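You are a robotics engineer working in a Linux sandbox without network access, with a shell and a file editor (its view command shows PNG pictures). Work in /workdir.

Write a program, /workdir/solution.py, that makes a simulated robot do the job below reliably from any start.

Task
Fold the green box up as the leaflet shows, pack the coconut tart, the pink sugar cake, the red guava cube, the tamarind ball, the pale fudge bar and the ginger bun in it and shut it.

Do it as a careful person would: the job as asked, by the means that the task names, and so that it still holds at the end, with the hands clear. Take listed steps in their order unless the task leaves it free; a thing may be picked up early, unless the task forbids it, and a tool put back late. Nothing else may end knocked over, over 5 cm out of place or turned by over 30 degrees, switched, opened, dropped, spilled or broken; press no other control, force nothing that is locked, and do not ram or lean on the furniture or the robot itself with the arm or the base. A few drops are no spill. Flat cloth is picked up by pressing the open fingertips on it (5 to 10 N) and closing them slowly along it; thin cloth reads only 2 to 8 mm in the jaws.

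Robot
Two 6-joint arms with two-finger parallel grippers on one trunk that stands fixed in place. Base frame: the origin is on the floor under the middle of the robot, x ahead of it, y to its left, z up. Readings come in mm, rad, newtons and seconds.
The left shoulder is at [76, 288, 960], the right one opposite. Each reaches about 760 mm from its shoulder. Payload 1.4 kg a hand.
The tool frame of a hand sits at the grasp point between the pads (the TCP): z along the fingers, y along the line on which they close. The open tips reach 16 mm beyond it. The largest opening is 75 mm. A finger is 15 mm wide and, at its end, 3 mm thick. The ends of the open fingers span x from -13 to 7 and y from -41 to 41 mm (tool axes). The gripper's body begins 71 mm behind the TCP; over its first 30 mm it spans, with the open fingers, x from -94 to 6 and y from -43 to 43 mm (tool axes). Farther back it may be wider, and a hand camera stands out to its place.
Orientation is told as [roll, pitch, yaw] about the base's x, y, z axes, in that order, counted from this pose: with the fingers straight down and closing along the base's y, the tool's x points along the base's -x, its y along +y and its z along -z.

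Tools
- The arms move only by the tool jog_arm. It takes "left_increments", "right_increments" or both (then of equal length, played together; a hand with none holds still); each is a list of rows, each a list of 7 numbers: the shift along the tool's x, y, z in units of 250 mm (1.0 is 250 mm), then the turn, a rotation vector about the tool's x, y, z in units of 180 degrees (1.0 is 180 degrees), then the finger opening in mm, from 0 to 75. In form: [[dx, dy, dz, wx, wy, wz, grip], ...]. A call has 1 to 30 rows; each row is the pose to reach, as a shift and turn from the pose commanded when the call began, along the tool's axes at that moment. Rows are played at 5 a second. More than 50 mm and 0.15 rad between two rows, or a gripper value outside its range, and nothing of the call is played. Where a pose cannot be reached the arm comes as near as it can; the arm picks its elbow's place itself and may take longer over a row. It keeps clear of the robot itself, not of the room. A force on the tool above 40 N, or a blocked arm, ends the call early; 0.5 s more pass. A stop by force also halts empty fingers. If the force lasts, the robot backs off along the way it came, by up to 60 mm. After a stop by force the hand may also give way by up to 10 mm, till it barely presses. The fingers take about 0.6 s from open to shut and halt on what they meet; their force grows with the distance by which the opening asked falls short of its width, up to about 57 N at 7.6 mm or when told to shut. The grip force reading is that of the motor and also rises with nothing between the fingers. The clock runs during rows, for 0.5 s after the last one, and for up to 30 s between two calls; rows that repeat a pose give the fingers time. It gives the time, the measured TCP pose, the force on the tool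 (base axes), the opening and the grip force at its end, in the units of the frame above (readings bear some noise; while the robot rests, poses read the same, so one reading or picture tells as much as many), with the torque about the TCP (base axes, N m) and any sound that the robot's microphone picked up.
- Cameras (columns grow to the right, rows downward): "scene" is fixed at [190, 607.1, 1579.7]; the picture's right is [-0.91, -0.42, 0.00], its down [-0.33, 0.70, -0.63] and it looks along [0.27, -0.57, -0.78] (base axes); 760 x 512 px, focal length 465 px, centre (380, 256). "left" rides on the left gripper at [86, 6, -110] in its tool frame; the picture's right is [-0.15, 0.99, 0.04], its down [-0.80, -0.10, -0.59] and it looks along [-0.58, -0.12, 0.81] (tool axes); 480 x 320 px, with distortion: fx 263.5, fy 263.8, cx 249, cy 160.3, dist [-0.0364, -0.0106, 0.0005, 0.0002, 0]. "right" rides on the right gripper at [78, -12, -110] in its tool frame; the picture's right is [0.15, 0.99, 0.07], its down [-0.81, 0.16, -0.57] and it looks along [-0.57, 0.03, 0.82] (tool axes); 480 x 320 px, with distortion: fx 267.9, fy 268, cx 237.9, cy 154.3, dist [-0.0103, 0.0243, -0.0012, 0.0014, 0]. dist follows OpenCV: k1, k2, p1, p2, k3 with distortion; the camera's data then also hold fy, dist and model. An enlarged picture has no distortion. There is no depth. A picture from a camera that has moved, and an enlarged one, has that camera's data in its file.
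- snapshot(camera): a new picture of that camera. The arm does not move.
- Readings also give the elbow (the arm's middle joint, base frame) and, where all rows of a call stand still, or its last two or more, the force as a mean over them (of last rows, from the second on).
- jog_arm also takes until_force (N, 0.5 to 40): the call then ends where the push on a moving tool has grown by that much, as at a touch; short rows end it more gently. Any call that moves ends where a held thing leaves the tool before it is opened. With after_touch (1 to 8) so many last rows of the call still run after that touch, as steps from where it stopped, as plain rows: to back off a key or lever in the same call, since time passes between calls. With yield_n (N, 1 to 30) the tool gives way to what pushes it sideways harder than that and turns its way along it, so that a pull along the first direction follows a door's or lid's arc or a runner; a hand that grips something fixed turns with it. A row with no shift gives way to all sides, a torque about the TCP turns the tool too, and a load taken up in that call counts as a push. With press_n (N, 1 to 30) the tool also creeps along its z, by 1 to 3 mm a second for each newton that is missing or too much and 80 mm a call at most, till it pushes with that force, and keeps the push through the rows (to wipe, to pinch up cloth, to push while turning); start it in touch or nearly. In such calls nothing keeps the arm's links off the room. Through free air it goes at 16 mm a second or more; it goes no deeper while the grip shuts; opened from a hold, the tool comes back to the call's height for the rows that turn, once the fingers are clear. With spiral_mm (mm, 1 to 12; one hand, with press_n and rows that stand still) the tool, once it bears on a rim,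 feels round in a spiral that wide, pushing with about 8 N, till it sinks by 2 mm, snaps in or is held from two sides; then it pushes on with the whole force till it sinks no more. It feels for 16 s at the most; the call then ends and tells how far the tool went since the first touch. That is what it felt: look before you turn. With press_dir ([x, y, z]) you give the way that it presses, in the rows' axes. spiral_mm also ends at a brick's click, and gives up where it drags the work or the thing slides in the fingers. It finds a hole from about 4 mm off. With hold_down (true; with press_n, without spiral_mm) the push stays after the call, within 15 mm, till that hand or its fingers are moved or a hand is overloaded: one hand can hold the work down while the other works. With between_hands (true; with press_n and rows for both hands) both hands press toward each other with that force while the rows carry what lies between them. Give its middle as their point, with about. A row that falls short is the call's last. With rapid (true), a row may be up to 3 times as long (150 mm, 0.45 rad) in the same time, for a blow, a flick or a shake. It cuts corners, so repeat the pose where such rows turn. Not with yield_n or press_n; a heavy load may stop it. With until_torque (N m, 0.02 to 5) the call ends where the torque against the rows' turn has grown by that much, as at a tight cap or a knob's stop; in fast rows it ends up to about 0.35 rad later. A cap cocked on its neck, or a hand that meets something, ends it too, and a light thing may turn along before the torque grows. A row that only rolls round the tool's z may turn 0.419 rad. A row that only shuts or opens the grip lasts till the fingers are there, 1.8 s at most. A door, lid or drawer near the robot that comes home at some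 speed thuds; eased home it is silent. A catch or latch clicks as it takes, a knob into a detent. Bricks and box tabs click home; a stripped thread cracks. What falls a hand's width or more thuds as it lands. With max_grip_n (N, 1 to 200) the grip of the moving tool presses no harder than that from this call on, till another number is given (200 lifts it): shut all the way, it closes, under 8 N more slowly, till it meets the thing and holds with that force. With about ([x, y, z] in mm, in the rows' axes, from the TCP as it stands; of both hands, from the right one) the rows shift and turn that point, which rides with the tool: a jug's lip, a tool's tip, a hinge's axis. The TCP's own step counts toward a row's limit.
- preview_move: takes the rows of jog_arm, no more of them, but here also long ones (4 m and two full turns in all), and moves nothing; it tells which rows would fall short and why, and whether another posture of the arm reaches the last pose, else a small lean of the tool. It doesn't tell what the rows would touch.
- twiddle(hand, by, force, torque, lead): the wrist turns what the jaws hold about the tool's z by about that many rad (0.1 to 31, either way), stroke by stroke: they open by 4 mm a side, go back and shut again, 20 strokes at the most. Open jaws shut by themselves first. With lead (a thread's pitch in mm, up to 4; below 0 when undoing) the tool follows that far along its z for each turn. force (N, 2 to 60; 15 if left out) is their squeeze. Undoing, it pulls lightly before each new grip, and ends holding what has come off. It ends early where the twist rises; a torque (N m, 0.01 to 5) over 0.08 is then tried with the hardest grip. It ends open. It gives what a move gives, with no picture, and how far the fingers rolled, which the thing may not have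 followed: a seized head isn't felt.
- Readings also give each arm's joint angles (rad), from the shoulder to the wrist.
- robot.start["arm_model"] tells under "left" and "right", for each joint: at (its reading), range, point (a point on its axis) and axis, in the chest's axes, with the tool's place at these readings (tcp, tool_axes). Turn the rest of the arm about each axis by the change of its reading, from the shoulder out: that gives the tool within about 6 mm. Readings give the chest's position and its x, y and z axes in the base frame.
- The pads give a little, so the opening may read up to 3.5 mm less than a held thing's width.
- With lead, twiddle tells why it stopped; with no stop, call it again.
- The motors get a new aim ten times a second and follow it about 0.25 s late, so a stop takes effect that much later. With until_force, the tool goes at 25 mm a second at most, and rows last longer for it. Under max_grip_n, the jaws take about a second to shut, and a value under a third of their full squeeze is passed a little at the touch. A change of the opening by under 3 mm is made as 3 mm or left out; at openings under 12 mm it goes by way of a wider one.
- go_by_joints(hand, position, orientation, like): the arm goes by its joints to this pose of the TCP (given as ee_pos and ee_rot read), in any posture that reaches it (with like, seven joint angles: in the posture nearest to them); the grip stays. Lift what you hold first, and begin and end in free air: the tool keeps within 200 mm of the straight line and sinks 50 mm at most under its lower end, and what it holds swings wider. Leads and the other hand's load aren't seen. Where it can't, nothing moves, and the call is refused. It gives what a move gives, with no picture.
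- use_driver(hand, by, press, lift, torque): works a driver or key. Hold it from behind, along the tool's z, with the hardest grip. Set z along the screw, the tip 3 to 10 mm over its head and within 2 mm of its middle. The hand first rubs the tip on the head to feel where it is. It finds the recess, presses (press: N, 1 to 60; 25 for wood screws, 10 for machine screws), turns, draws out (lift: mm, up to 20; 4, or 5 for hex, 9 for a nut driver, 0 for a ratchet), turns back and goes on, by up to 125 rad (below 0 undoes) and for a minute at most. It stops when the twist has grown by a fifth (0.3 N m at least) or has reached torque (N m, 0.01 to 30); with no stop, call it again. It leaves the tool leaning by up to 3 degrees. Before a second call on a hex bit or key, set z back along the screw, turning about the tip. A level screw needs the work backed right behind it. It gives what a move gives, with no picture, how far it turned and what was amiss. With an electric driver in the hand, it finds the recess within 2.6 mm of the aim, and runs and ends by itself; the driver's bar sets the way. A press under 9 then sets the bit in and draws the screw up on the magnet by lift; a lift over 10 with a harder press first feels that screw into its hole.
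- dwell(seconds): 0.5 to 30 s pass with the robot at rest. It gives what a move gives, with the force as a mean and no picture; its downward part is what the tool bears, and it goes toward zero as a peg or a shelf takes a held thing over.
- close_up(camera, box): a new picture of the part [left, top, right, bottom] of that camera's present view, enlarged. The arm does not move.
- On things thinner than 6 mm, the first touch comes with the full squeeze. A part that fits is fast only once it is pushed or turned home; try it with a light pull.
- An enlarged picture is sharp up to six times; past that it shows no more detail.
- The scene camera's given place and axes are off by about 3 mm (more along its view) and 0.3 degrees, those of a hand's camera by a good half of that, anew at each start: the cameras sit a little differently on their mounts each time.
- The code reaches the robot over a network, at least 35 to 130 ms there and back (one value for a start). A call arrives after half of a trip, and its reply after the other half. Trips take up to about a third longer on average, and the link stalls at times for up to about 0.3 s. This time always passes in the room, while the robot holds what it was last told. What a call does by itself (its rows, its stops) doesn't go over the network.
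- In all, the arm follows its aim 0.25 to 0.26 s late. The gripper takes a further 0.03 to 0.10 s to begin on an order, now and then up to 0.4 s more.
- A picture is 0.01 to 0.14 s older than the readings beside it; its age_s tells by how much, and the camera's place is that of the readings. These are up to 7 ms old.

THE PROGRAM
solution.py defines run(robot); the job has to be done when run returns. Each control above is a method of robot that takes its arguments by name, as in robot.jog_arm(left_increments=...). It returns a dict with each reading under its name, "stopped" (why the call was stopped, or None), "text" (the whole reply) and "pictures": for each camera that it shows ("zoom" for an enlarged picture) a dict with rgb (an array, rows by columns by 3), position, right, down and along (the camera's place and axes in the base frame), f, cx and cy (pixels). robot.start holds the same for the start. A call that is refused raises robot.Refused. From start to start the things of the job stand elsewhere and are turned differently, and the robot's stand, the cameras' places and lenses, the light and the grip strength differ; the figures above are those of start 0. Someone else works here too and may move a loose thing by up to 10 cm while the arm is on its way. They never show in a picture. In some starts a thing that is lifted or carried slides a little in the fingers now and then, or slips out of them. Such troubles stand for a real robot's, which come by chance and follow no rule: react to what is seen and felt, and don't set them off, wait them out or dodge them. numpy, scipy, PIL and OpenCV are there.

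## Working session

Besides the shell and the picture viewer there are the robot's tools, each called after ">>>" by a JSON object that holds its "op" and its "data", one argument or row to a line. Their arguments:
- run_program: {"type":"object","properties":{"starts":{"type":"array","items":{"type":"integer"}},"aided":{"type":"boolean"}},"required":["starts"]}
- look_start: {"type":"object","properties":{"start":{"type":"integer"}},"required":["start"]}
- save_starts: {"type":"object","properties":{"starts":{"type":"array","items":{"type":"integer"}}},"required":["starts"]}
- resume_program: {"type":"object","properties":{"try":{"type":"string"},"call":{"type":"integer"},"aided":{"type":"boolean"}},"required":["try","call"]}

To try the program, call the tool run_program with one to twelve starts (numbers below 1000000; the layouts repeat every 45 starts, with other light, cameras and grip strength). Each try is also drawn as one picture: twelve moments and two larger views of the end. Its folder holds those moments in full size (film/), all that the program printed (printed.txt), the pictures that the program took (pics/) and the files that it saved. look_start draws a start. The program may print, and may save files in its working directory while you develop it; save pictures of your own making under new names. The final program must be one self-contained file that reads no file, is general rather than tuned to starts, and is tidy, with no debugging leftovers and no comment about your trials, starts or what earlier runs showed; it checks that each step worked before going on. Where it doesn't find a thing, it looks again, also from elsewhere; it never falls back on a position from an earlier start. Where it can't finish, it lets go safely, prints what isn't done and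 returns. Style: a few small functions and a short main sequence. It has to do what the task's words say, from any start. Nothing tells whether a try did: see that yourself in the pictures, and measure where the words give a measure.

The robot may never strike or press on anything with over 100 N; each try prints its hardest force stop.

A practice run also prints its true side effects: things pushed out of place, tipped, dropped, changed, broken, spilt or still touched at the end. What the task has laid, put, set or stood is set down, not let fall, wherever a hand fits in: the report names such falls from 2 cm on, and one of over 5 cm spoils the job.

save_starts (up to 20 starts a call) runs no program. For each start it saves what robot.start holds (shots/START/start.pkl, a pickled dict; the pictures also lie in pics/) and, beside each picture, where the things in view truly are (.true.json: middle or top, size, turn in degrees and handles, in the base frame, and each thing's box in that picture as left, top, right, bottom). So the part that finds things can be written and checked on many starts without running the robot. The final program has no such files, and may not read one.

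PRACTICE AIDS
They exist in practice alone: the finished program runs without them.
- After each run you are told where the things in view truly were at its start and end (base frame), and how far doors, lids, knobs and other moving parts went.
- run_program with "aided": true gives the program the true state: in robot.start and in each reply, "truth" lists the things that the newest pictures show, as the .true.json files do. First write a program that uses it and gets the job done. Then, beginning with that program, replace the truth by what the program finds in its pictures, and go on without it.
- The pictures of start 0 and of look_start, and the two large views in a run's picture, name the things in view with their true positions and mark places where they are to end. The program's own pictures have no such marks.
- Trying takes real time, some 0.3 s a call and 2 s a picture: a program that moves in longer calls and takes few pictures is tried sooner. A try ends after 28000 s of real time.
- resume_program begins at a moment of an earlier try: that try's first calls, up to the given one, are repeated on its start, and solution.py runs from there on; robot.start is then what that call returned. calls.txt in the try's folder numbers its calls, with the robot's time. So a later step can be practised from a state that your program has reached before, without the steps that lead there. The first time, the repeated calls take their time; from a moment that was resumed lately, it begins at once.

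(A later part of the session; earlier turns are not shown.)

```bash
cd /workdir && cat src/e_fold.py
```

```text
# ---------------------------------------------------------------- folding

SIDES = "near side", "far side"
WORK_Y, ROLL_Y, LID_Y = 280, 242, 168
PACKING, CLOSING = (365, 170), (425, 205, 62)


class Crease:
    """Hand poses across one panel's crease. Tilt leans the hand the way that the panel folds."""

    def __init__(self, place, name, along=20, slant=0):
        panel = PANELS[name]
        spot, camera = {"side": (along * Y, Y if place.yaw > -12 else -Y),
                        "wing": (212 * Y, -Y), "flap": (-25 * X, -X)}[name[-4:]]
        self.level = turn(X, slant) @ upright(camera)
        self.place, self.hinge, self.out = place, panel.hinge + spot, panel.out
        self.width = ((panel.outline - panel.hinge[:2]) @ panel.out[:2]).max()

    def way(self, u, z, tilt, grip, press=0.0, lever=0.0):
        return Way(self.place.at(*(self.hinge + u * self.out + z * Z)),
                   self.place.R @ turn(np.cross(self.out, Z), tilt) @ self.level,
                   grip, -press * Z, lever * self.level[:, 1] @ self.out)

    def straddle(self, inside, tilt, span, z=CARD, press=0.0):
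        """The inner fingertip is this far inside the crease."""
        u, rise = polar(tilt) * span / 2
        return self.way(u - inside, z + rise, tilt, span, press, -span / 2)

    def outer(self, u, z, tilt, span):
        """The outer fingertip is this far outside the crease."""
        return self.way(*([u, z] - polar(tilt) * span / 2), tilt, span)

    def pinch(self, angle, radius, grip=0.0, z=2.0):
        u, rise = radius * polar(angle)
        return self.way(u, z + rise, angle - 90, grip)


def most(arm, way_at, values):
    """The first of the values whose way point is within reach."""
    for value in values:
        if arm.solve(way_at(value)) is not None:
            return value
    raise Trouble(f"the {arm.name} hand cannot reach its work")


def sprung(angle):
    """Where a crease comes to rest after it was held at an angle."""
    return max(0, min(0.59 * angle, angle - 14))


def stroke(arm, crease, rest):
    """Pin the card with one fingertip and lever the panel's edge up with the other."""
    inside = 69 - crease.width * polar(rest)[0]
    land = crease.straddle(inside, -6, 75, z=7, press=4)
    arm.go(crease.straddle(inside, -6, 75, z=40))
    arm.settle(crease.straddle(inside, -6, 75, z=22))
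    arm.go(land._replace(force=0 * Z), land._replace(lever=-land.lever),
           crease.straddle(inside, -3.5, 75, press=27)._replace(lever=0.3 * land.lever), speed=30)
    arm.grip(0, 19, 1.0)
    way = crease.straddle(min(inside, inside + arm.width - 67), 10, arm.width)
    arm.go(way._replace(grip=0, force=-27 * (Z + 0.2 * crease.place.R @ crease.out)), speed=40, wait=4)
    arm.grip(75)
    arm.go(arm.way._replace(force=0 * Z), crease.straddle(inside, 0, 75, z=45))


def catch(arm, crease, rest):
    """Take a raised panel by its faces. Gives the radius at which it is held."""
    edge, top = crease.width * polar(rest)
    tilt = most(arm, lambda t: crease.outer(edge + 20, 4, t - 3, 50), range(int(np.clip(rest - 60, -25, 0)), 10, 3))
    z = max(0, 4 + 30 * polar(tilt)[1], top - 30)
    low, held = crease.outer(max(edge - 7, 7), z, tilt, 13), crease.pinch(90 + tilt, crease.width - top + z - 4)
    arm.swing(crease.outer(edge + 20, top + 35, tilt, 55))
    arm.settle(crease.outer(edge + 16, z + 8, tilt, 55))
    press = -9 * Z * (rest < 45)
    arm.go(crease.outer(edge + 8, z, tilt, 48), crease.outer(max(edge - 2, 14), z, tilt, 32)._replace(force=press),
           crease.outer(max(edge - 4, 14), z + 2, tilt, 22)._replace(force=press),
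           low._replace(p=0.75 * low.p + 0.25 * held.p, force=0.7 * press), speed=35, max_grip_n=200)
    arm.go(held, speed=999, wait=0.8, max_grip_n=200)
    if not 1 < arm.width < 6.5:
        raise Trouble("the fingers missed the panel")
    return (arm.pose()[0][2] - crease.place.origin[2] - 2) / polar(tilt)[0]


def inspect(arm, box, name):
    """Measure a panel from above its crease."""
    crease = Crease(box.place, name)
    arm.swing(first(arm, (crease.straddle(inside, 0, 75, z=100) for inside in (55, 75, 95))))
    box.look(hand_view(arm), name)
    return Crease(box.place, name)


def fold_up(arm, box, name, angle, enough, goal):
    """Raise a panel off the table, carry the box to a place by it, bend it to an angle and let it spring back."""
    crease = inspect(arm, box, name)
    for strokes in range(9):
        if box[name] > 23 - 1.3 * strokes:
            break
        stroke(arm, crease, box[name])
        box[name] += 0.3 * (28 - box[name])
        crease = inspect(arm, box, name)
    for _ in range(2):
        if box[name] < enough:
            radius = catch(arm, crease, box[name])
            arm.go(crease.pinch(90, radius), speed=80)
            carry(arm, box, goal)
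            crease.place = goal
            angle = most(arm, lambda a: crease.pinch(a + 3, radius), range(angle, 80, -1))
            box[name] = sprung(angle)
            arc = [crease.pinch(a, radius) for a in np.linspace(88, angle, 4)]
            arm.go(*arc, speed=70, wait=10)
            arm.go(*arc[::-1], speed=100)
            arm.settle(arc[0], 4)
            arm.grip(60)
            arm.go(crease.pinch(88, 80, 60))
            crease, angle = inspect(arm, box, name), angle + 5
    if box[name] < enough - 8:
        raise Trouble(f"the {name} stands at only {box[name]:.0f} degrees")


def carry(arm, box, goal):
    """Slide the held box to a place. It is drawn clear of the things beside and behind it before it is turned."""
    start, way = box.place, arm.way
    gap = goal.at(*MIDDLE) - start.at(*MIDDLE)
    via = start._replace(origin=start.origin + [min(gap[0], -0.3 * abs(start.yaw)), max(gap[1], 0), 0])
    ways = []
    for share in np.linspace(0, 1, 2 + int(abs(goal.yaw - start.yaw) / 15)):
        place = via.toward(goal, share)
        R = place.R @ start.R.T
        ways.append(way._replace(p=place.origin + R @ (way.p - start.origin) + 2 * Z, R=R @ way.R))
    arm.go(*ways, speed=80)
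    box.place = goal


def drag(arm, box, goal, spot):
    """Slide the box to a place, without turning it, with the open fingertips pressed on a spot."""
    start, box.place = box.place, goal._replace(yaw=box.place.yaw)
    begin, end = (Way(place.at(*spot, CARD), DOWN, 75) for place in (start, box.place))
    hold_down(arm, begin, 10)
    force = 4 * unit(end.p - begin.p) - 10 * Z
    arm.go(begin._replace(force=force), end._replace(force=force), speed=70, wait=0.4)
    arm.go(end._replace(force=-6 * Z), end, end._replace(p=end.p + 50 * Z), speed=80)


def bring(arm, box, goal, tolerance=10):
    """Move the box, by a standing side if it has one, until it is seen at the place."""
    for _ in range(4):
        place = box.place
        walls = [name for name in SIDES[::-1] if box[name] > 60 and box["base"] < 15
                 and arm.solve(Crease(place, name).pinch(box[name], 80)) is not None]
        if np.linalg.norm(place.origin - goal.origin) < tolerance and (not walls or abs(place.yaw - goal.yaw) < tolerance / 2):
            return
        if walls:
            pinch(arm, Crease(place, walls[0], -10).pinch(box[walls[0]], 27), 38)
            carry(arm, box, goal)
            arm.settle(arm.way._replace(p=arm.way.p - 2 * Z), 3)
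            release(arm, 38)
        else:
            spots = [(0, 200)] + [(0, 20), (-60, 60), (60, 60)] * int(box["base"] < 15)
            drag(arm, box, goal, min(spots, key=lambda spot: np.linalg.norm(place.at(*spot)[:2] - [390, 300])))
        survey(arm, box, (0, 170 if box["base"] > 15 else 20))
        tolerance += 3
    raise Trouble("the box does not slide into place")


def workable(arm, box, name):
    crease = Crease(box.place, name)
    return crease.outer(55, 0, 0, 0).p[0] > 242 and arm.solve(crease.outer(70, 40, -8, 55), margin=0.08) is not None


def sides_up(left, right, box):
    survey(left, box, (0, 20), *SIDES)
    for name in sorted(SIDES, key=lambda name: not workable(left, box, name)):
        lift_x, bend_x, enough = (412, 382, 79) if name == "near side" else (372, 393, 86)
        if box[name] < enough:
            if not workable(left, box, name):
                bring(left, box, box.place.moved(lift_x, WORK_Y))
            fold_up(left, box, name, 148, enough, box.place.moved(bend_x, WORK_Y))


def lean(direction, tilt):
    """Tool axes with the fingers leaning toward a direction, one above the other."""
    across = np.cross(heading(direction), Z)
    return turn(across, tilt) @ upright(-across)


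def pinch(arm, way, opening, thickness=(1, 5), force=200):
    """Come down along the fingers onto a standing wall and take hold of it."""
    def above(height):
        return way._replace(p=way.p - height * way.R[:, 2], grip=opening)
    arm.swing(first(arm, map(above, (80, 60, 45))))
    arm.settle(above(32), 3)
    arm.settle(above(0), 3)
    arm.grip(0, force, 0.8)
    if not thickness[0] < arm.width < thickness[1]:
        raise Trouble("the fingers missed the card")


def release(arm, opening=40):
    """Open, and draw back along the fingers."""
    arm.grip(opening)
    arm.go(first(arm, (arm.way._replace(p=arm.way.p - d * arm.way.R[:, 2], force=0 * Z) for d in (75, 55, 40))))


def hold_down(arm, way, force):
    arm.swing(way._replace(p=way.p + 75 * Z))
    arm.settle(way._replace(p=way.p + 14 * Z), 4)
    arm.go(way, way._replace(force=-force * Z), speed=30)


def stand_by(right, box):
    """The right hand waits in front of the box."""
    right.swing(Way(box.place.origin * Z + [340, min(box.place.origin[1] - 290, -40), 170], lean(80, 45), 0))


def ear_in(left, box, name):
    side, end = np.sign(PANELS[name].outline[0])
    place, wall = box.place, 106.5 + 29 * polar(box[PANELS[name].parent])[0]

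    def way(angle, x=108.5):
        along = heading(end * (90 + side * angle))
        return Way(place.at(*(35 * along + [side * x, end * 78, 29])), upright(side * place.R @ along), 0)

    angles = np.linspace(max(box[name], 0), 150, 11)
    pinch(left, way(angles[0], wall + 2), 50)
    left.go(*map(way, angles), speed=130, wait=8)
    box[name] = 88
    left.go(way(120), way(88), speed=130)
    release(left, 30)


def ears_in(left, right, box):
    bring(left, box, box.place.moved(388, WORK_Y))
    for side, which in (NEAR, "near "), (FAR, "far "):
        ears = [which + "front ear", which + "back ear"]
        if min(box[ear] for ear in ears) < 70:
            stand_by(right, box)
            hold_down(right, Way(box.place.at(-side * 76, -160, CARD), lean(box.place.yaw + 88, 45), 0), 10)
            for ear in ears:
                if box[ear] < 70:
                    ear_in(left, box, ear)
            right.step(70 * Z)
            stand_by(right, box)
        survey(left, box, (side * 40, 0), *ears)
        if min(box[ear] for ear in ears) < 70:
            raise Trouble(f"the {which}ears do not stay in")


def pitched(place, way, angle):
    """The way point turned up about the crease between base and back wall."""
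    R, pivot = turn(place.R @ X, -angle), place.at(0, 81.5)
    return way._replace(p=pivot + R @ (way.p - pivot), R=R @ way.R)


def at_front(place, x, u, z, tilt, grip=0, aim=88):
    """The right hand's upper fingertip, `u` outside the front crease."""
    R = lean(place.yaw + aim, tilt)
    return Way(place.at(x, -81.5 - u, z) - grip / 2 * R[:, 1], R, grip, 0 * Z, grip / 2)


def under_rim(place, x, front, top, inner, tilt, **hand):
    """The fingertip on the outside of the inner wall, with the way to push as its force."""
    slope = front + top + inner
    rim = [0, CARD / 2] + 42.5 * polar(front) + 7.3 * polar(front + top) + 41 * polar(slope)
    touch = max(slope, 105 - tilt)
    way = at_front(place, x, *(rim - 15 * polar(touch) + 3 * polar(touch - 90)), tilt, **hand)
    return way._replace(force=place.R @ [0, *polar(90 - slope)])


def follow(arm, way_at, keys, limit, ahead=4):
    """Push along a path through these keys, with the force raised until the card gives way."""
    path = [way_at(*key) for a, b in zip(keys, keys[1:])
            for key in np.linspace(a, b, int(np.linalg.norm(way_at(*a).p - way_at(*b).p) / 2), endpoint=False)]
    points, here, aside, push = np.array([way.p for way in path]), 0, 0 * Z, 1.5
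    arm.go(path[0]._replace(force=0 * Z), speed=50)
    for _ in range(len(path) + 20):
        aim, normal = path[min(here + ahead, len(path) - 1)], path[here].force
        aside = aside - normal * (aside @ normal)
        arm.go(aim._replace(force=push * normal + aside), speed=60)
        p = arm.pose()[0]
        here = int(np.linalg.norm(points - p, axis=1).argmin())
        if here >= len(path) - 2:
            return
        aside = np.clip(aside + 0.08 * (points[here] - p), -9, 9)
        push = np.clip(push + 0.17 * (aim.p - p) @ normal, 0, limit)
    raise Trouble("the card does not give way")


FRONT = "front", "top", "inner"
ACROSS = 90, 105, 120


def front_wall_up(left, right, box):
    """Tip the box so that a finger gets under the front wall, and bend that up."""
    if box["front"] > 20:
        return
    bring(left, box, box.place.moved(388, WORK_Y), tolerance=12)
    place = box.place
    wall = Crease(place, "near side", 35).pinch
    pinch(left, wall(box["near side"], 16), 45)
    left.go(*(pitched(place, wall(90, 16), angle) for angle in (0, 8, 19)), speed=60)
    right.swing(at_front(place, -30, 140, 65, 50, aim=80))
    right.settle(at_front(place, -30, 110, 25, 50, aim=80), 4)
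    right.go(under_rim(place, -30, 24, 7, 6, 50, aim=80)._replace(force=0 * Z), speed=60)
    left.go(pitched(place, wall(90, 16), 8), wall(box["near side"], 16)._replace(force=-3 * Z), speed=40)
    follow(right, lambda *key: under_rim(place, -30, *key, aim=80), [(26, 7, 6, 50), (72, 7, 6, 50)], 9, ahead=6)
    right.go(right.way, wait=6)
    box["front"] = 33
    right.go(under_rim(place, -30, 50, 2, 2, 50, aim=80)._replace(force=0 * Z),
             at_front(place, -30, 90, 35, 50, aim=80), at_front(place, -30, 120, 60, 50, aim=80), speed=60)
    stand_by(right, box)
    carry(left, box, place.moved(388, ROLL_Y))
    release(left, 45)
    survey(left, box, (0, -60), "front")
    if box["front"] < 20:
        raise Trouble("the front wall lies flat again")


def roll_keys(box, *keys):
    """Angles of the front creases from where they are now through these, each with the hand's tilt."""
    keys, rolled = np.array(keys), np.maximum(keys, [box[name] for name in FRONT] + [0])
    rolled[:, 3] = np.interp(rolled[:, :3].sum(1), keys[:, :3].sum(1), keys[:, 3])
    return rolled


def astride(place, u, z, tilt, grip, force):
    """The right hand's fingers on both sides of the front wall, pressing down."""
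    return at_front(place, -65, u, z, tilt, grip, aim=90)._replace(force=-force * Z)


def roll_over(right, box):
    """Roll the wall's top and the inner wall in over the ears, and shut the fingers on both walls."""
    def rim(*key):
        return under_rim(box.place, -65, *key, grip=np.interp(key[3], [42, 54], [40, 10]), aim=90)

    way = functools.partial(astride, box.place)
    tilt = most(right, lambda tilt: way(-25, 30, tilt, 30, 0), range(6, 20))
    keys = roll_keys(box, (0, 0, 0, 54), (65, 6, 5, 45), (91, 7, 6, 36), (95, 45, 10, 33), (95, 72, 10, 32))
    begin = rim(*keys[0])._replace(force=0 * Z)
    right.swing(begin._replace(p=begin.p + box.place.R @ [0, -30, 25]))
    right.settle(begin._replace(p=begin.p + box.place.R @ [0, -14, 4]), 4)
    follow(right, rim, keys, 14)
    box["front"], box["top"], box["inner"], right.clicks = 52, 55, 55, 0
    right.go(way(-36, 48, 31, 40, 7), way(-36, 38, 28, 40, 12), way(-33, 28, 24, 40, 17), speed=5, wait=1)
    right.go(way(-29, 22, tilt + 5, 35, 16), way(-20, 16, tilt, 25, 12), way(-4, 18, tilt, 0, 3),
             speed=15, wait=1, max_grip_n=200)


def lock_tabs(right, box):
    """Draw the box near enough to hold its front wall upright, and work the tabs into their slots."""
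    box.place = box.place.moved(385, LID_Y)
    way = functools.partial(astride, box.place)
    right.go(right.way._replace(force=0 * Z), way(-4, 12, -3, 0, 0), way(-4, 12, -3, 0, 8), speed=50, wait=1)
    for squeeze, force in (20, 22), (28, 28), (14, 22), (40, 30):
        if right.clicks < 2:
            right.go(way(-10, 12, 0, 12, 0), speed=60, wait=0.4, max_grip_n=200)
            right.settle(way(-10, 27, 0, 12, 0), 3)
            right.go(way(-4, 27, 0, 0, 0), speed=999, wait=0.8)
            right.go(way(-4, 27, 0, 0, force), speed=25, wait=1.6, max_grip_n=squeeze)
    right.go(way(-4, 16, 0, 0, 0), speed=40)
    right.go(way(-10, 16, 0, 12, 0), speed=999)
    right.go(way(-26, 20, 0, 45, 0), speed=30, max_grip_n=200)
    release(right, 45)


def front_wall_over(left, right, box):
    if box["front"] < 80:
        bring(left, box, box.place.moved(388, ROLL_Y), tolerance=14)
        wall = Crease(box.place, "near side", 42, slant=-30).pinch
        pinch(left, wall(box["near side"], 20), 40)
        left.go(wall(91, 20), wall(91, 20)._replace(force=-15 * Z), speed=30)
        roll_over(right, box)
        left.go(wall(89, 20), speed=30)
        release(left)
    else:
        rest(left, 0.6)
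        pinch(right, astride(box.place, -4, 16, 0, 0, 0), 45, thickness=(6, 14))
    lock_tabs(right, box)
    stand_by(right, box)
    box.seen = box.state.copy()
    box["front"], box["top"], box["inner"], box["near side"], box["far side"] = 90, 81, 98, 90, 90
    survey(left, box, (0, -60), *FRONT, *SIDES)
    if box["front"] < 80 or not right.clicks:
        raise Trouble("the tabs do not hold")


def prop(place, angle, back=0):
    """The right hand's fingers under the tipped base."""
    y, z = 125 * polar(angle)
    return Way(place.at(-25, 81.5 - y - back, z - 4), lean(place.yaw + 75, 68), 0)


def back_wall_up(left, right, box):
    """Tip the tray up against its lid, which stays on the table, and prop it there."""
    def way(place, angle, lift=0.0):
        hold = pitched(place, Way(place.at(0, -77.8, 18), place.R @ turn(Y, -22) @ DOWN, 0), angle)
        return hold._replace(p=hold.p + lift * Z)

    if box["base"] > 30:
        return
    pinch(left, way(box.place, 0), 45, thickness=(6, 12))
    left.go(way(box.place, 0, 3), way(box.place.moved(385, LID_Y), 0, 3), speed=80)
    place = box.place = box.place.moved(385, LID_Y)
    angle = most(left, lambda a: way(place, a + 3), range(90, 50, -2))
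    left.go(*(way(place, a) for a in np.linspace(0, angle, 9)), wait=4)
    right.swing(prop(place, 47, back=90))
    right.settle(prop(place, 47), 3)
    left.go(*(way(place, a) for a in np.linspace(angle, 49, 4)))
    box["base"], box["back"] = 45, 0
    release(left, 45)
    survey(left, box, (0, 170), "base")
    if box["base"] < 30:
        raise Trouble("the tray does not stay tipped")


def wings_up(left, right, box):
    for name, x in ("far wing", 385), ("near wing", 425):
        if box[name] < 42:
            if not workable(left, box, name):
                bring(left, box, box.place.moved(x, LID_Y))
            fold_up(left, box, name, 92, 45, box.place.moved(810 - x, LID_Y))


def flap_in(left, right, box):
    """Fold the lid's flap over, and press its crease flat so that it stays in."""
    fold_up(left, box, "flap", 140, 76, box.place.moved(385, LID_Y))
    way = functools.partial(Crease(box.place, "flap").straddle, 48, 20)
    left.swing(way(70, z=60))
    left.settle(way(70, z=15), 3)
    left.go(way(70), way(70, press=18), speed=30)
    left.go(way(21, press=18), speed=20, wait=6, max_grip_n=200)
    left.go(way(70, press=18), speed=30)
    left.go(way(70), way(70, z=60))
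    box["flap"] = 98
    inspect(left, box, "flap")
    if box["flap"] < 88:
        raise Trouble("the flap does not stay in")


def set_down(left, right, box):
    """Lift the lid by its flap, so that the tray sinks onto the table."""
    def way(place, angle):
        return pitched(place, Crease(place, "flap").pinch(box["flap"], 22), -angle)

    if box["base"] > 15:
        pinch(left, way(box.place, 0), 45)
        right.step(-140 * box.place.R @ Y)
        left.go(*(way(box.place, angle) for angle in (15, 30, 40)), speed=80)
        box.place, box["base"], box["back"] = box.place.moved(*PACKING), 0, 37
        left.go(way(box.place, 40))
        release(left, 45)
    stand_by(right, box)
    survey(left, box, (0, 20), "back")
    if box["back"] < 25:
        raise Trouble("the back wall does not stay up")
```

```bash
cd /workdir && cat src/f_pack.py src/g_shut.py src/z_main.py
```

```text
# ---------------------------------------------------------------- packing

# Tint is log(red / green), log(green / blue). Size and middle are those of the coloured part.
Kind = namedtuple("Kind", "tint size middle round")
KINDS = {"coconut tart": Kind((0.28, 0.5), (45, 45, 20), 10, True),
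         "pink sugar cake": Kind((0.4, -0.17), (41, 35, 10), 18, False),
         "red guava cube": Kind((0.75, -0.06), (34, 32, 24), 12, False),
         "tamarind ball": Kind((0.25, 0.3), (36, 36, 27), 13, True),
         "pale fudge bar": Kind((0.11, 0.28), (46, 26, 21), 10, False),
         "ginger bun": Kind((0.33, 0.85), (48, 48, 23), 11, True)}
Sweet = namedtuple("Sweet", "name p yaw whole")
FLOOR = 3.5
SLOTS = [(x, y) for y in (36, -23) for x in (58, 0, -58)]


def sweets_in(view, table):
    """The sweets in a view, as patches warmer than what lies around them. A whole one shows just its outline."""
    grid = np.moveaxis(np.mgrid[180:840:1.5, -500:400:1.5], 0, -1)
    pixels = view.project(np.insert(grid, 2, table + FLOOR + 12, axis=2))
    clear = sample(view.clear, pixels) > 0
    red, green, blue = (np.log(sample(plane, pixels, 1) + 0.01) for plane in np.moveaxis(view.rgb, 2, 0))
    warmth = cv2.medianBlur((red - np.minimum(green, blue)) * (red > green) * clear, 3)
    warmth = ndimage.white_tophat(warmth, 45)
    chart = ndimage.binary_fill_holes(warmth > np.clip(0.36 * ndimage.maximum_filter(warmth, 13), 0.12, 0.23))
    cores, count = ndimage.label(ndimage.distance_transform_edt(chart) > 6.5, np.ones((3, 3)))
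    gap, nearest = ndimage.distance_transform_edt(cores == 0, return_indices=True)
    blobs = cores[tuple(nearest)] * chart * (gap < 14)
    for blob in (blobs == label + 1 for label in range(count)):
        blob = ndimage.binary_opening(ndimage.binary_fill_holes(blob & (warmth > 0.52 * np.median(warmth[blob]))))
        tint = np.median([red[blob] - green[blob], green[blob] - blue[blob]], axis=1)
        misfit, name, p, yaw = min(matched(view, pixels[blob], tint, name, table) for name in KINDS)
        if misfit < 16:
            yield Sweet(name, p, yaw, misfit < 6.5 and clear[ndimage.binary_dilation(blob)].all())


def matched(view, spots, tint, name, table):
    """How badly a blob fits a kind of sweet, with the place and turn that fit best."""
    kind, directions = KINDS[name], polar(np.arange(0, 180, 10))
    points = view.on_level(spots, table + FLOOR + kind.middle)
    p, yaws = points.mean(0), np.arange(0, 1 if kind.round else 180, 4)
    shape = np.array(list(itertools.product(np.linspace(-1, 1, 6 if kind.round else 2), repeat=3)))
    shape = (unit(shape) if kind.round else shape) * kind.size / 2
    shadows = np.array([view.on_level(view.project(p + shape @ turn(Z, yaw).T), p[2]) for yaw in yaws])
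    excess = np.ptp(points[:, :2] @ directions, axis=0) - np.ptp(shadows[..., :2] @ directions, axis=1)
    misfits = excess.std(1) + 0.4 * np.abs(excess.mean(1))
    hue = np.log(complex(*tint) / complex(*kind.tint))
    return misfits.min() + np.hypot(3 * hue.real, 10 * hue.imag), name, p, yaws[misfits.argmin()]


def apart(a, b):
    return np.linalg.norm((a - b)[..., :2], axis=-1)


def bearing(arm, point):
    return np.degrees(np.arctan2(*(point - arm.points[0])[1::-1]))


def inside(box, sweet, margin=0):
    return (np.abs((sweet.p - box.place.origin) @ box.place.R)[:2] < np.add([105, 78], margin)).all()


def view_of(arm, target, height):
    """A picture of a point on the table from as straight above as the arm gets."""
    back = -heading(bearing(arm, target))
    ways = (gaze(arm, target, target + height * Z + gap * back, back) for gap in range(20, 400, 15))
    arm.swing(first(arm, (way for way in ways if way.p[2] > target[2] + 70)))
    return hand_view(arm)


def searching_views(right, box):
    """Views of the table from near to far, and last from the fixed camera."""
    floor = box.place.origin * Z
    for spot in (370, -150), (480, -150), (600, -170), (690, -190), (340, 10), (500, 30), (300, -200), (450, -370):
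        yield view_of(right, floor + [*spot, 15], 270)
    rest(right, 0.6)
    scene = scene_view(right.robot)
    corners = scene.project(floor + list(itertools.product((270, 760), (-380, 60), [0])))
    part = np.clip([corners.min(0), corners.max(0)], 0, scene.clear.shape[::-1]).astype(int).ravel().tolist()
    yield View(right.robot.close_up(camera="scene", box=part)["pictures"]["zoom"])


def grasps(arm, middle, floor, least, turns=range(-90, 91, 6)):
    """Ways to hold a thing from all sides, each with the least lean that is within reach."""
    outward = bearing(arm, middle)
    for yaw in outward + np.array(turns):
        for tilt in range(least, 50, 3):
            R = turn(Z, yaw) @ turn(Y, -tilt) @ DOWN
            way = Way(middle + (floor + 0.09 * tilt - middle[2]) / R[2, 2] * R[:, 2] + 3 * R[:, 0], R, 0)
            if all(arm.solve(way._replace(p=way.p + step)) is not None for step in (5 * heading(outward), 60 * Z - 15 * R[:, 2])):
                if min(way.p[0] + (R @ arm.eye)[0], way.p[0] - 100 * R[0, 0]) > 205:
                    yield yaw, tilt, way
                break


def backed(way, back, up=0):
    return way._replace(p=way.p - back * way.R[:, 2] + up * Z)


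def pick(right, box, sweet, others, least, tried):
    """Take a sweet lightly by two sides that are free. Gives the hand's lean, or None if the sweet is not there."""
    kind, table = KINDS[sweet.name], box.place.origin[2]

    def cost(yaw, tilt, way):
        skew = 0 if kind.round else abs((yaw - sweet.yaw + 45) % 90 - 45)
        tips = way.p + np.outer([-0.5, 0.5], span(yaw) * way.R[:, 1])
        crowded = sum(np.maximum(0, KINDS[other.name].size[0] / 2 + 14 - apart(tips, other.p)).sum() for other in others)
        repeated = sum(apart(way.p, old.p) < 25 and abs(way.R[:, 1] @ old.R[:, 1]) > 0.9 for old in tried)
        return tilt + skew + 2 * crowded + 12 * repeated + 0.3 * span(yaw) + 0.1 * abs(yaw - bearing(right, way.p))

    def span(yaw):
        return min(75, 20 + (kind.size[0] if kind.round else np.abs(polar(yaw - sweet.yaw + 90)) @ kind.size[:2]))

    choices = list(grasps(right, sweet.p * [1, 1, 0] + (table + FLOOR + 11) * Z, table + FLOOR + 1, least))
    if not choices:
        return None
    yaw, tilt, way = min(choices, key=lambda choice: cost(*choice))
    right.swing(backed(way._replace(grip=75), 55, 20))
    right.settle(backed(way._replace(grip=75), 32, 14), 4)
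    seen = min(sweets_in(hand_view(right), table), key=lambda other: apart(other.p, sweet.p), default=None)
    familiar = any(apart(way.p, old.p) < 15 for old in tried)
    tried.append(way)
    if seen and seen.whole and apart(seen.p, sweet.p) < 16:
        way = way._replace(p=way.p + (seen.p - sweet.p) * [1, 1, 0])
    elif not familiar and not (seen and apart(seen.p, sweet.p) < 16):
        return None
    way = way._replace(grip=span(yaw))
    right.settle(backed(way, 30, 3), 3)
    right.settle(way, 3)
    right.grip(0, 3, 1.4)
    for _ in range(4):
        width = right.width
        right.grip(0, 3, 0.2)
        if width - right.width < 0.5:
            break
    return tilt


def berth(right, box, slot, tilt=0):
    """The lean and the way point for setting a sweet down in a slot, clear of the front wall."""
    least = min(tilt, 39 if slot[1] < 0 else 30)
    choices = grasps(right, box.place.at(*slot, CARD + 11), box.place.origin[2] + CARD + 1, least, range(-12, 13, 12))
    return min(choices, key=lambda choice: choice[1] + 0.2 * abs(choice[0] - 55))[1:]


def put(right, way):
    right.swing(backed(way, 15, 55))
    right.settle(backed(way, 0, 32), 3)
    if right.width > 12:
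        right.settle(way, 3)
    right.taken_at = None
    right.grip(right.width + 9)
    right.go(backed(right.way, 28, 8), backed(way, 55, 45))


def transfer(right, way):
    """Lift the held sweet and set it down. If it slips out, the hand goes up and it is looked for again."""
    right.taken_at = right.way
    try:
        right.go(backed(right.way, 0, 16), backed(right.way, 25, 42), speed=80)
        if right.width > 12:
            put(right, way)
    except Trouble as trouble:
        if "left the tool" not in str(trouble):
            raise
        right.taken_at = None
        right.go(backed(right.way._replace(grip=60), 40, 35))
    right.taken_at = None
    right.grip(75, wait=0)


def packed(left, box):
    """The sweets that the left hand's camera sees in the box."""
    view = survey(left, box, (15, 5), slant=5, side=110)
    rest(left, 0.8)
    return [sweet for sweet in sweets_in(view, box.place.origin[2]) if inside(box, sweet)]


def fetch(right, box, slot, tried):
    """Bring the nearest loose sweet to a slot. Tells whether there was one."""
    table = box.place.origin[2]
    for view in searching_views(right, box):
        loose = [sweet for sweet in sweets_in(view, table) if not inside(box, sweet, 8)]
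        for guess in sorted(loose, key=lambda sweet: apart(sweet.p, right.points[0])):
            near = sorted(sweets_in(view_of(right, guess.p, 205), table), key=lambda sweet: apart(sweet.p, guess.p))
            if near and apart(near[0].p, guess.p) < 30 and not inside(box, near[0], 8):
                tilt = pick(right, box, near[0], near[1:], max(0, berth(right, box, slot)[0] - 6), tried)
                if tilt is not None:
                    transfer(right, berth(right, box, slot, tilt)[1])
                return True
    return False


def pack(left, right, box):
    tried = []
    for _ in range(20):
        rest(right, -0.3)
        sweets = packed(left, box)
        if len(sweets) >= len(KINDS):
            return
        slot = max(SLOTS, key=lambda slot: min([44] + [apart(box.place.at(*slot), sweet.p) for sweet in sweets]))
        if not fetch(right, box, slot, tried):
            break
    raise Trouble(f"only {len(sweets)} sweets are seen in the box")


# ---------------------------------------------------------------- shutting

WINGS = "near wing", "far wing"


def on_lid(place, back, lid, x, along, depth):
    """A point so far along the lid from its crease, and so deep under it."""
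    return place.at(x, *([81.5, CARD / 2] + 43.5 * polar(back) + along * polar(back + lid) + depth * polar(back + lid + 90)))


def lid_over(left, right, box):
    """Push the lid over until it stands up by itself. The right hand keeps the box from sliding."""
    def way(back, lid, tilt, off=0, beyond=0, force=0):
        slope = max(0, 109 - tilt - back - lid)
        along, depth = np.array([154 + beyond, -4 - off]) - 27 * polar(slope)
        R = place.R @ turn(X, -tilt) @ turn(Y, -15 - max(0, tilt) / 3) @ DOWN
        return Way(on_lid(place, back, lid, 0, along, depth), R, 0, force * place.R @ [0, *polar(back + lid + 90 + slope)])

    def stop(y, z):
        return Way(place.at(0, y, z), lean(place.yaw + 80, 48), 0)

    if box["back"] + box["lid"] > 62:
        return
    bring(left, box, box.place.moved(*PACKING), tolerance=20)
    place, now = box.place, (box["back"], box["lid"], 70 - box["back"] - box["lid"])
    right.swing(stop(-130, 90))
    right.settle(stop(-95, 30), 3)
    right.go(stop(-82, 30), speed=30)
    left.swing(way(*now, off=15, beyond=70))
    left.go(way(*now, off=15))
    keys = (60, 3, 8), (75, 5, -9), (88, 8, -22), (88, 28, -22), (88, 45, -15), (88, 54, -8)
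    left.go(way(*now), *(way(*key, force=2) for key in keys), speed=80, wait=10)
    box["back"], box["lid"] = 48, 26
    left.go(way(70, 45, -15), way(52, 30, -5), way(52, 28, -5, off=25), way(52, 28, -5, off=25, beyond=60), speed=60)
    right.go(stop(-110, 40), stop(-220, 150))
    survey(left, box, (0, 20), "back", "lid", slant=10)
    if box["back"] + box["lid"] < 62:
        raise Trouble("the lid does not stand up")


def at_wing(place, side, back, lid, off, squeeze, down):
    """Shut fingers laid on the outside of a wing."""
    tilt = np.interp(back + lid, [74, 150], [74, 3] if side == FAR else [47, -24])
    R = place.R @ turn(X, -tilt) @ turn(Y, 21 * side) @ upright(Y)
    return Way(on_lid(place, back, lid, side * (101 + off), 92 + 6 * side, 38), R, 0, place.R @ [-side * squeeze, 0, -down])


def wings_in(left, right, box):
    """Squeeze the wings between both hands and lower the lid until they are between the side walls."""
    bring(left, box, box.place.moved(*CLOSING), tolerance=9)
    place, now, hands = box.place, np.array([box["back"], box["lid"]]), {left: FAR, right: NEAR}
    for arm, side in hands.items():
        arm.swing(at_wing(place, side, *now, 70, 0, 0))
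        arm.settle(at_wing(place, side, *now, 38, 0, 0), 3)
    keys = (*now, 28, 0, 0), (*(now + 3), 0, 8, 0), (72, 40, 0, 8, 0), (88, 50, 0, 8, 0.5), (90, 62, 0, 8, 1), (90, 70, 0, 8, 1)
    trims = np.zeros((2, 3))
    for key in np.vstack([np.linspace(a, b, 5)[1:] for a, b in zip(keys, keys[1:])]):
        ways = [at_wing(place, side, *key) for side in hands.values()]
        left.go_both(*([way._replace(p=way.p + place.R @ trim)] for way, trim in zip(ways, trims)), 3)
        misses = np.array([way.p - arm.pose()[0] for way, arm in zip(ways, hands)]) @ place.R
        misses[:, 0] = misses[:, 0].mean()
        misses[:, 2] -= misses[:, 2].mean() * (key[4] == 0)
        trims = np.clip(trims + 0.6 * misses, -25, 25)
    left.go_both(*([arm.way._replace(p=arm.pose()[0] + place.R @ [side * off, 0, up], force=0 * Z)
                    for off, up in ((0, 0), (20, 5), (35, 60))] for arm, side in hands.items()), 4)
    box["back"], box["lid"], box["near wing"], box["far wing"] = 84, 65, 86, 86
    rest(right, -0.3)
    survey(left, box, (0, 0), "back", "lid", *WINGS, slant=25)
    if not tucked(box):
        raise Trouble("the wings are not inside the walls")


def tucked(box):
    return box["back"] + box["lid"] > 130 and min(box[wing] for wing in WINGS) > 72


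def shut(left, right, box):
    def way(z):
        return Way(box.place.at(0, -8, z), DOWN, 0)

    if box["back"] + box["lid"] < 130:
        wings_in(left, right, box)
    left.swing(way(140))
    left.settle(way(110), 4)
    left.go(*(way(z)._replace(force=-force * Z) for z, force in ((85, 2), (48, 3), (46, 9))), speed=30, wait=4)
    home = left.pose()[0][2] < way(48).p[2]
    left.go(way(50), way(110))
    box["back"], box["lid"] = 90, 91
    survey(left, box, (0, 0), "back", "lid", *WINGS, slant=35)
    if not (home and tucked(box) and box["back"] + box["lid"] > 174):
        raise Trouble("the lid is not shut")


# ---------------------------------------------------------------- the job

STEPS = [get_bearings, sides_up, ears_in, front_wall_up, front_wall_over, back_wall_up,
         wings_up, flap_in, set_down, pack, lid_over, shut]


def worked(robot, action, *arguments, **options):
    try:
        action(*arguments, **options)
    except (Trouble, robot.Refused) as trouble:
        print(f"{action.__name__}: {trouble}")
        return False
    return True


def let_go(arm, box):
    """Put back a held sweet, stop pressing, open the hand and draw it clear."""
    if arm.taken_at:
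        worked(box.robot, put, arm, arm.taken_at)
    arm.taken_at = None
    if arm.way.p[2] < box.place.origin[2] + 150:
        worked(box.robot, arm.step, 0 * Z, speed=60)
        worked(box.robot, release, arm, max(arm.width + 5, 40))
    worked(box.robot, rest, arm, 0.3)


def find_again(left, box):
    """Look at the box from one side after another, and between these with the fixed camera."""
    moved = [name for name, i in INDEX.items() if box[name] != box.seen[4 + i]]
    for side in 180, 130, 230:
        if worked(box.robot, survey, left, box, (0, 170 if box["base"] > 15 else 0), *moved, side=side):
            return True
        worked(box.robot, rest, left, -1.3 if box["base"] < 15 else 2.0)
        worked(box.robot, box.look, scene_view(box.robot), *moved)
    return False


def attempt(step, left, right, box, tries=4):
    for _ in range(tries):
        if worked(box.robot, step, left, right, box):
            return True
        for arm in [left] if box["base"] > 30 else [right, left]:  # the right hand props a tipped tray
            let_go(arm, box)
        if step is not get_bearings and not find_again(left, box):
            break
    return False


def run(robot):
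    box = Box(robot)
    left, right = Arm(robot, "left", box), Arm(robot, "right", box)
    left.other, right.other = right, left
    undone = list(itertools.dropwhile(lambda step: attempt(step, left, right, box), STEPS))
    for arm in left, right:
        let_go(arm, box)
    print("Not done: " + ", ".join(step.__name__ for step in undone) if undone else "The box is folded, packed and shut.")
```

```bash
cd /workdir && cat dev/harness.py dev/full.py dev/dry2.py dev/build.sh dev/lg.sh dev/lq.sh; cat solution.py
```

```text
import main,pickle,os,time,traceback,builtins
from main import *
cv2.setNumThreads(1)
np.set_printoptions(linewidth=200,suppress=True,precision=1)
TRUE={'front':'front wall','top':'wall top','inner':'inner wall','back':'back wall','lid':'lid','flap':'lid flap'}
for a,b in(('near ','left '),('far ','right ')):
    for n in('side','front ear','back ear','wing'): TRUE[a+n]=b+n.replace('wing','lid wing')
G=dict(calls=0,frame=0*Z,step='',fix=False)
def say(*a):
    with open('log.txt','a') as f: builtins.print(G['calls'],*a,file=f)
main.print=lambda *a,**k:say('!!',*a)
class Proxy:
    def __init__(s,r): s.r,s.start,s.Refused=r,r.start,r.Refused
    def __getattr__(s,n):
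        f=getattr(s.r,n)
        def call(**k):
            G['calls']+=1;r=f(**k);s.last=r
            if 'heard:' in r['text']: say('heard',r['text'].partition('heard:')[2].partition('\n')[0])
            return r
        return call
def truth(r):
    s=np.full(19,np.nan);T={t['name']:t for t in r.get('truth',[])}
    for n,t in TRUE.items():
        for k,v in T.items():
            if 'now' in v and k[10:]==t: s[4+INDEX[n]]=v['now']
    b=T.get('green box')
    if b:
        s[:2]=b['centre'][:2]-turn(Z,b['yaw'])[:2,1]*81.5*(1-polar(b['tilt'])[0])+G['frame'][:2];s[3]=b['yaw'];s[4]=b['tilt'];s[4+INDEX['back']]-=b['tilt']
    return s
def diff(a,t):
    d=a-t;d[3]=(d[3]+90)%180-90;return d
_look=Box.look
def look(s,view,*moved,**k):
    prior=s.state.copy();err=None
    try: _look(s,view,*moved,**k)
    except Trouble as e: err=e
    t=truth(s.robot.last);d=diff(s.state,t)
    bad={n:(round(s[n]),round(t[4+i])) for n,i in INDEX.items() if abs(d[4+i])>4 or(n in moved and t[4+i]==t[4+i])}
    say('look',s.state[[0,1,3]].round(),'err',d[[0,1,3]],'sup %.2f'%G['fit'].support,bad,err or '')
    with open('looks.pkl','ab') as f: pickle.dump((G['calls'],G['step'],moved,prior,t,[*s.robot.last['pictures'].values()][0],G['view'].p,G['view'].R,np.packbits(G['view'].clear)),f)
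    if G['fix'] and(err or(np.abs(d)>[7,7,9,4]+[9]*15).any()):
        say('FIXED');s.state=s.state-np.nan_to_num(d);s.seen=s.state.copy()
    elif err: raise err
    L=G['L'];pickle.dump((L,L.other,s,G['calls'],G['frame']),open('at%d.pkl'%G['calls'],'wb'))
Box.look=look
_fit=main.fit
def fit(view,*a,**k):
    f=_fit(view,*a,**k)
    if G.get('view') is not view or f.support>G['fit'].support: G.update(view=view,fit=f)
    return f
main.fit=fit
_cal=main.calibrate
def calibrate(arm,state,ways):
    G['frame']=0*Z;t=truth(G['start']);G['frame']=np.nan_to_num(state[:3]-t[:3])
    _cal(arm,state,ways);say('cal',arm.name,(arm.offset*1000).round(),arm.shift,'frame',G['frame'])
main.calibrate=calibrate
def traced(name):
    f=getattr(main,name)
    def g(arm,*a,**k):
        try: return f(arm,*a,**k)
        finally: say(' ',name,'w',arm.width,'e',(arm.pose()[0]-arm.way.p).round(),'f',arm.way.force.round())
    setattr(main,name,g)
for n in('catch','pinch','follow'): traced(n)
Arm.taken_at=None
Arm.__getstate__=lambda s:{**s.__dict__,'robot':None,'reply':{k:v for k,v in s.reply.items() if k not in('pictures','truth')}}
Box.__getstate__=lambda s:{**s.__dict__,'robot':None,'last':None}
def go(robot,resume=None,at=None,until=None,fix=False,steps=None,tries=3):
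    r=Proxy(robot);G['fix']=fix;names=[s.__name__ for s in STEPS]
    if robot.start['t']:
        import glob
        def gap(f): a=pickle.load(open(f,'rb'))[0].reply;return abs(a['t']-robot.start['t'])+sum(np.abs(np.subtract(a[k],robot.start[k])).sum() for k in('left_ee_pos','right_ee_pos'))
        f=min(glob.glob('/workdir/runs/*/%s.pkl'%('at%d'%at if at else resume)),key=gap);say(f,gap(f))
        L,R,box,G['calls'],G['frame']=pickle.load(open(f,'rb'));i=names.index(resume) if resume in names else 0
        box.seen=getattr(box,'seen',box.state.copy());L.robot=R.robot=box.robot=r;q=L.q;L.read(robot.start);say('resumed',np.abs(q-L.q).max())
    else:
        G['start']=robot.start;box=Box(r);L,R=Arm(r,'left',box),Arm(r,'right',box);L.other,R.other=R,L;i=0
    t0=time.time();G['L']=L;L.box=R.box=box
    for step in steps or STEPS[i:]:
        G['step']=n=step.__name__;pickle.dump((L,R,box,G['calls'],G['frame']),open(n+'.pkl','wb'));say('STEP',n,'t',L.reply['t'],'real',round(time.time()-t0))
        if n==until: break
        try: ok=attempt(step,L,R,box,tries)
        except Exception: say(traceback.format_exc());ok=False
        if not ok: builtins.print('FAILED',n);break
    else: pickle.dump((L,R,box,G['calls'],G['frame']),open('end.pkl','wb'));say('END real',round(time.time()-t0))

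def watch(box,names,arms=('right',),cam='right',when=lambda:True):
    _play=Arm.play
    def play(s,*a):
        _play(s,*a)
        if s.name in arms and when():
            t=truth(s.robot.snapshot(camera=cam or s.name));P=box.place;I=lambda v:' '.join('%.0f'%x for x in v)
            say('tip',I(P.R.T@(s.pose()[0]-P.origin)),'f',I(P.R.T@s.way.force),'w',s.width,'a',I(t[4+INDEX[n]] for n in names),'d',I(t[:2]-P.origin[:2]))
    Arm.play=play
def peek(box,names,funcs,cam=None):
    """log the true angles after each go() called straight from these functions"""
    on=[0];watch(box,names,('left','right'),cam,lambda:on[0]);_go=Arm.go
    def go(s,*a,**k):
        on[0]=sys._getframe(1).f_code.co_name in funcs
        try: _go(s,*a,**k)
        finally: on[0]=0
    Arm.go=go
import sys
def rel(box,s):
    T={t['name']:t for t in box.robot.last.get('truth',[]) if t['name'] in KINDS}
    if not T: return ''
    t=min(T.values(),key=lambda t:apart(t['centre']+G['frame'],s.p));return t['name'][:4],(s.p-t['centre']-G['frame'])[:2].round()
_sw=main.sweets_in
def sweets_in(view,table):
    r=list(_sw(view,table));G['sw']=r
    with open('sweets.pkl','ab') as f: pickle.dump((G['calls'],np.float16(view.rgb),view.K,view.p,view.R,np.packbits(view.clear),table),f)
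    return r
main.sweets_in=sweets_in
_pick=main.pick
def pick(right,box,sweet,*a):
    e=rel(box,sweet);r=_pick(right,box,sweet,*a);s=min(G['sw'],key=lambda s:apart(s.p,sweet.p),default=None)
    say('pick',sweet.name[:4],int(sweet.whole),*e,s and(int(s.whole),(s.p-sweet.p)[:2].round()),'tilt',r,'w',right.width);return r
main.pick=pick
_packed=main.packed
def packed(left,box):
    r=_packed(left,box);P=box.place
    say('in',len(r),*['%s %d %d t%d'%(t['name'][:2],*((t['centre']+G['frame']-P.origin)@P.R)[:2],t['tilt']) for t in box.robot.last.get('truth',[]) if t['name'] in KINDS and t['centre'][1]>60][-6 if len(r)>4 else 9:]);return r
main.packed=packed
import sys
sys.path.insert(0,'/workdir/dev')
import harness,main
from main import *
def spy(L,R,box): harness.peek(box,('front','top','inner'),('front_wall_over','lock_tabs'))
def run(robot): harness.go(robot,steps=[spy]+STEPS,fix=True,tries=2)
import sys;sys.path.insert(0,'/workdir/dev')
import main,pickle,traceback
from main import *
BODY=np.array([(x,y,z) for x in(-94,6) for y in(-43,43) for z in(-71,-101)]+[(x,y,z) for x in(66,106) for y in(-20,20) for z in(-100,-130)]+[(-90,y,-47) for y in(-26,26)])-TIP
class Rb:
    Refused=KeyError
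    start=pickle.load(open(f'/workdir/shots/{sys.argv[1]}/start.pkl','rb'))
    def __getattr__(s,n): return lambda **k:s.start
def play(s,path,options,others=None):
    if others:
        for a,b in zip(path,others): play(s,[a],{});play(s.other,[b],{})
        return
    where='>'.join([f'{f.name}:{f.lineno}' for f in traceback.extract_stack() if 'main' in f.filename and f.lineno>260][-2:]);rec['n']+=1
    po,Ro=s.other.pose();wo=po+Ro@([-44,0,-166]-TIP);bo=po+BODY@Ro.T
    for q,way in path:
        p,R,_=s.forward(q+s.offset);w=p+R@([-44,0,-166]-TIP);b=p+BODY@R.T
        for k,v in(('wrists',np.linalg.norm(w-wo)),('z',b[:,2].min()-box.state[2]),('hands',np.linalg.norm(b[:,None]-bo,axis=2).min()),('plate',min(np.linalg.norm(np.maximum(0,b[:,::2]-[165,850]),axis=1).min(),np.linalg.norm(np.maximum(0,w[::2]-[165,850]))-45))): rec[k]=min(rec.get(k,(1e9,)),(round(v),where))
    s.aim,s.way=path[-1];s.q=s.command=s.aim;s.clicks=2
Arm.play=play
Arm.width=property(lambda s:9 if any(f.name in('back_wall_up','lock_tabs') for f in traceback.extract_stack()) else 60 if traceback.extract_stack()[-2].name=='stroke' else 40 if any(f.name=='pack' for f in traceback.extract_stack()) else 2.5)
def cal(arm,state,ways):
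    for w in itertools.islice(ways,20): arm.swing(w)
main.calibrate=cal;Box.look=lambda *a,**k:None
r=Rb();box=Box(r);L,R=Arm(r,'left',box),Arm(r,'right',box);L.other,R.other=R,L
import json
T={}
for c in('scene','left','right'): T.update({t['name']:Sweet(t['name'],np.array(t['centre']),t['yaw'],True) for t in json.load(open(f'/workdir/shots/{sys.argv[1]}/pics/000_{c}.true.json'))['things'] if t['name'] in KINDS})
main.sweets_in=lambda v,z:list(T.values())
_put=main.put
def put(R,way):
    s=min(T.values(),key=lambda s:apart(s.p,R.taken_at.p));T[s.name]=s._replace(p=way.p);_put(R,way)
main.put=put
for st in STEPS:
    if st.__name__ in sys.argv[3:]: continue
    rec=dict(n=0)
    try: st(L,R,box)
    except Trouble as e: print('TROUBLE',e,[f'{f.name}:{f.lineno}' for f in traceback.extract_tb(e.__traceback__)][1:4])
    lim=dict(wrists=190,z=35,hands=70,plate=35)
    print(st.__name__,rec['n'],{k:v for k,v in rec.items() if k in lim and v[0]<lim[k]})
    if st.__name__ in sys.argv[2:3]: break
cat /workdir/src/[a-z]_*.py > /workdir/dev/main.py
# usage: lg.sh RUN START [from-step] [to-step]
sed -n "/STEP ${3:-get}/,/STEP ${4:-zzz}/p" /workdir/runs/$1_start$2/log.txt | grep -Ev "${5:-zzzz}" | sed -E "s/\. / /g;s/\.\]/]/g;s/ +/ /g;s/\[ /[/g;s/ \]/]/g;s/['{}():,]//g;s/ look//;s/ err//;s/sup 0//;s/near /n/g;s/far /f/g;s/the box does not look as it should/NOLOOK/;s/ f \[0 0 0\]//;s/ f 0 0 0//;s/ real [0-9]*//;s/the readings are from.*//" | tr '\n' '|'; echo
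for d in /workdir/runs/$1_start*; do s=${d##*start}; echo "== $s"; sh /workdir/dev/lg.sh $1 $s ${2:-sides} ${3:-zzz} "\{'[a-z ]*(side|wing|flap)': \((-?[0-9]|1[0-7]), |pinch w [12]"; done; date
import sys
sys.path.insert(0,'/workdir/dev')
import harness,main
from main import *
def run(robot): harness.go(robot,'end',steps=[pack],fix=True,tries=1)
```

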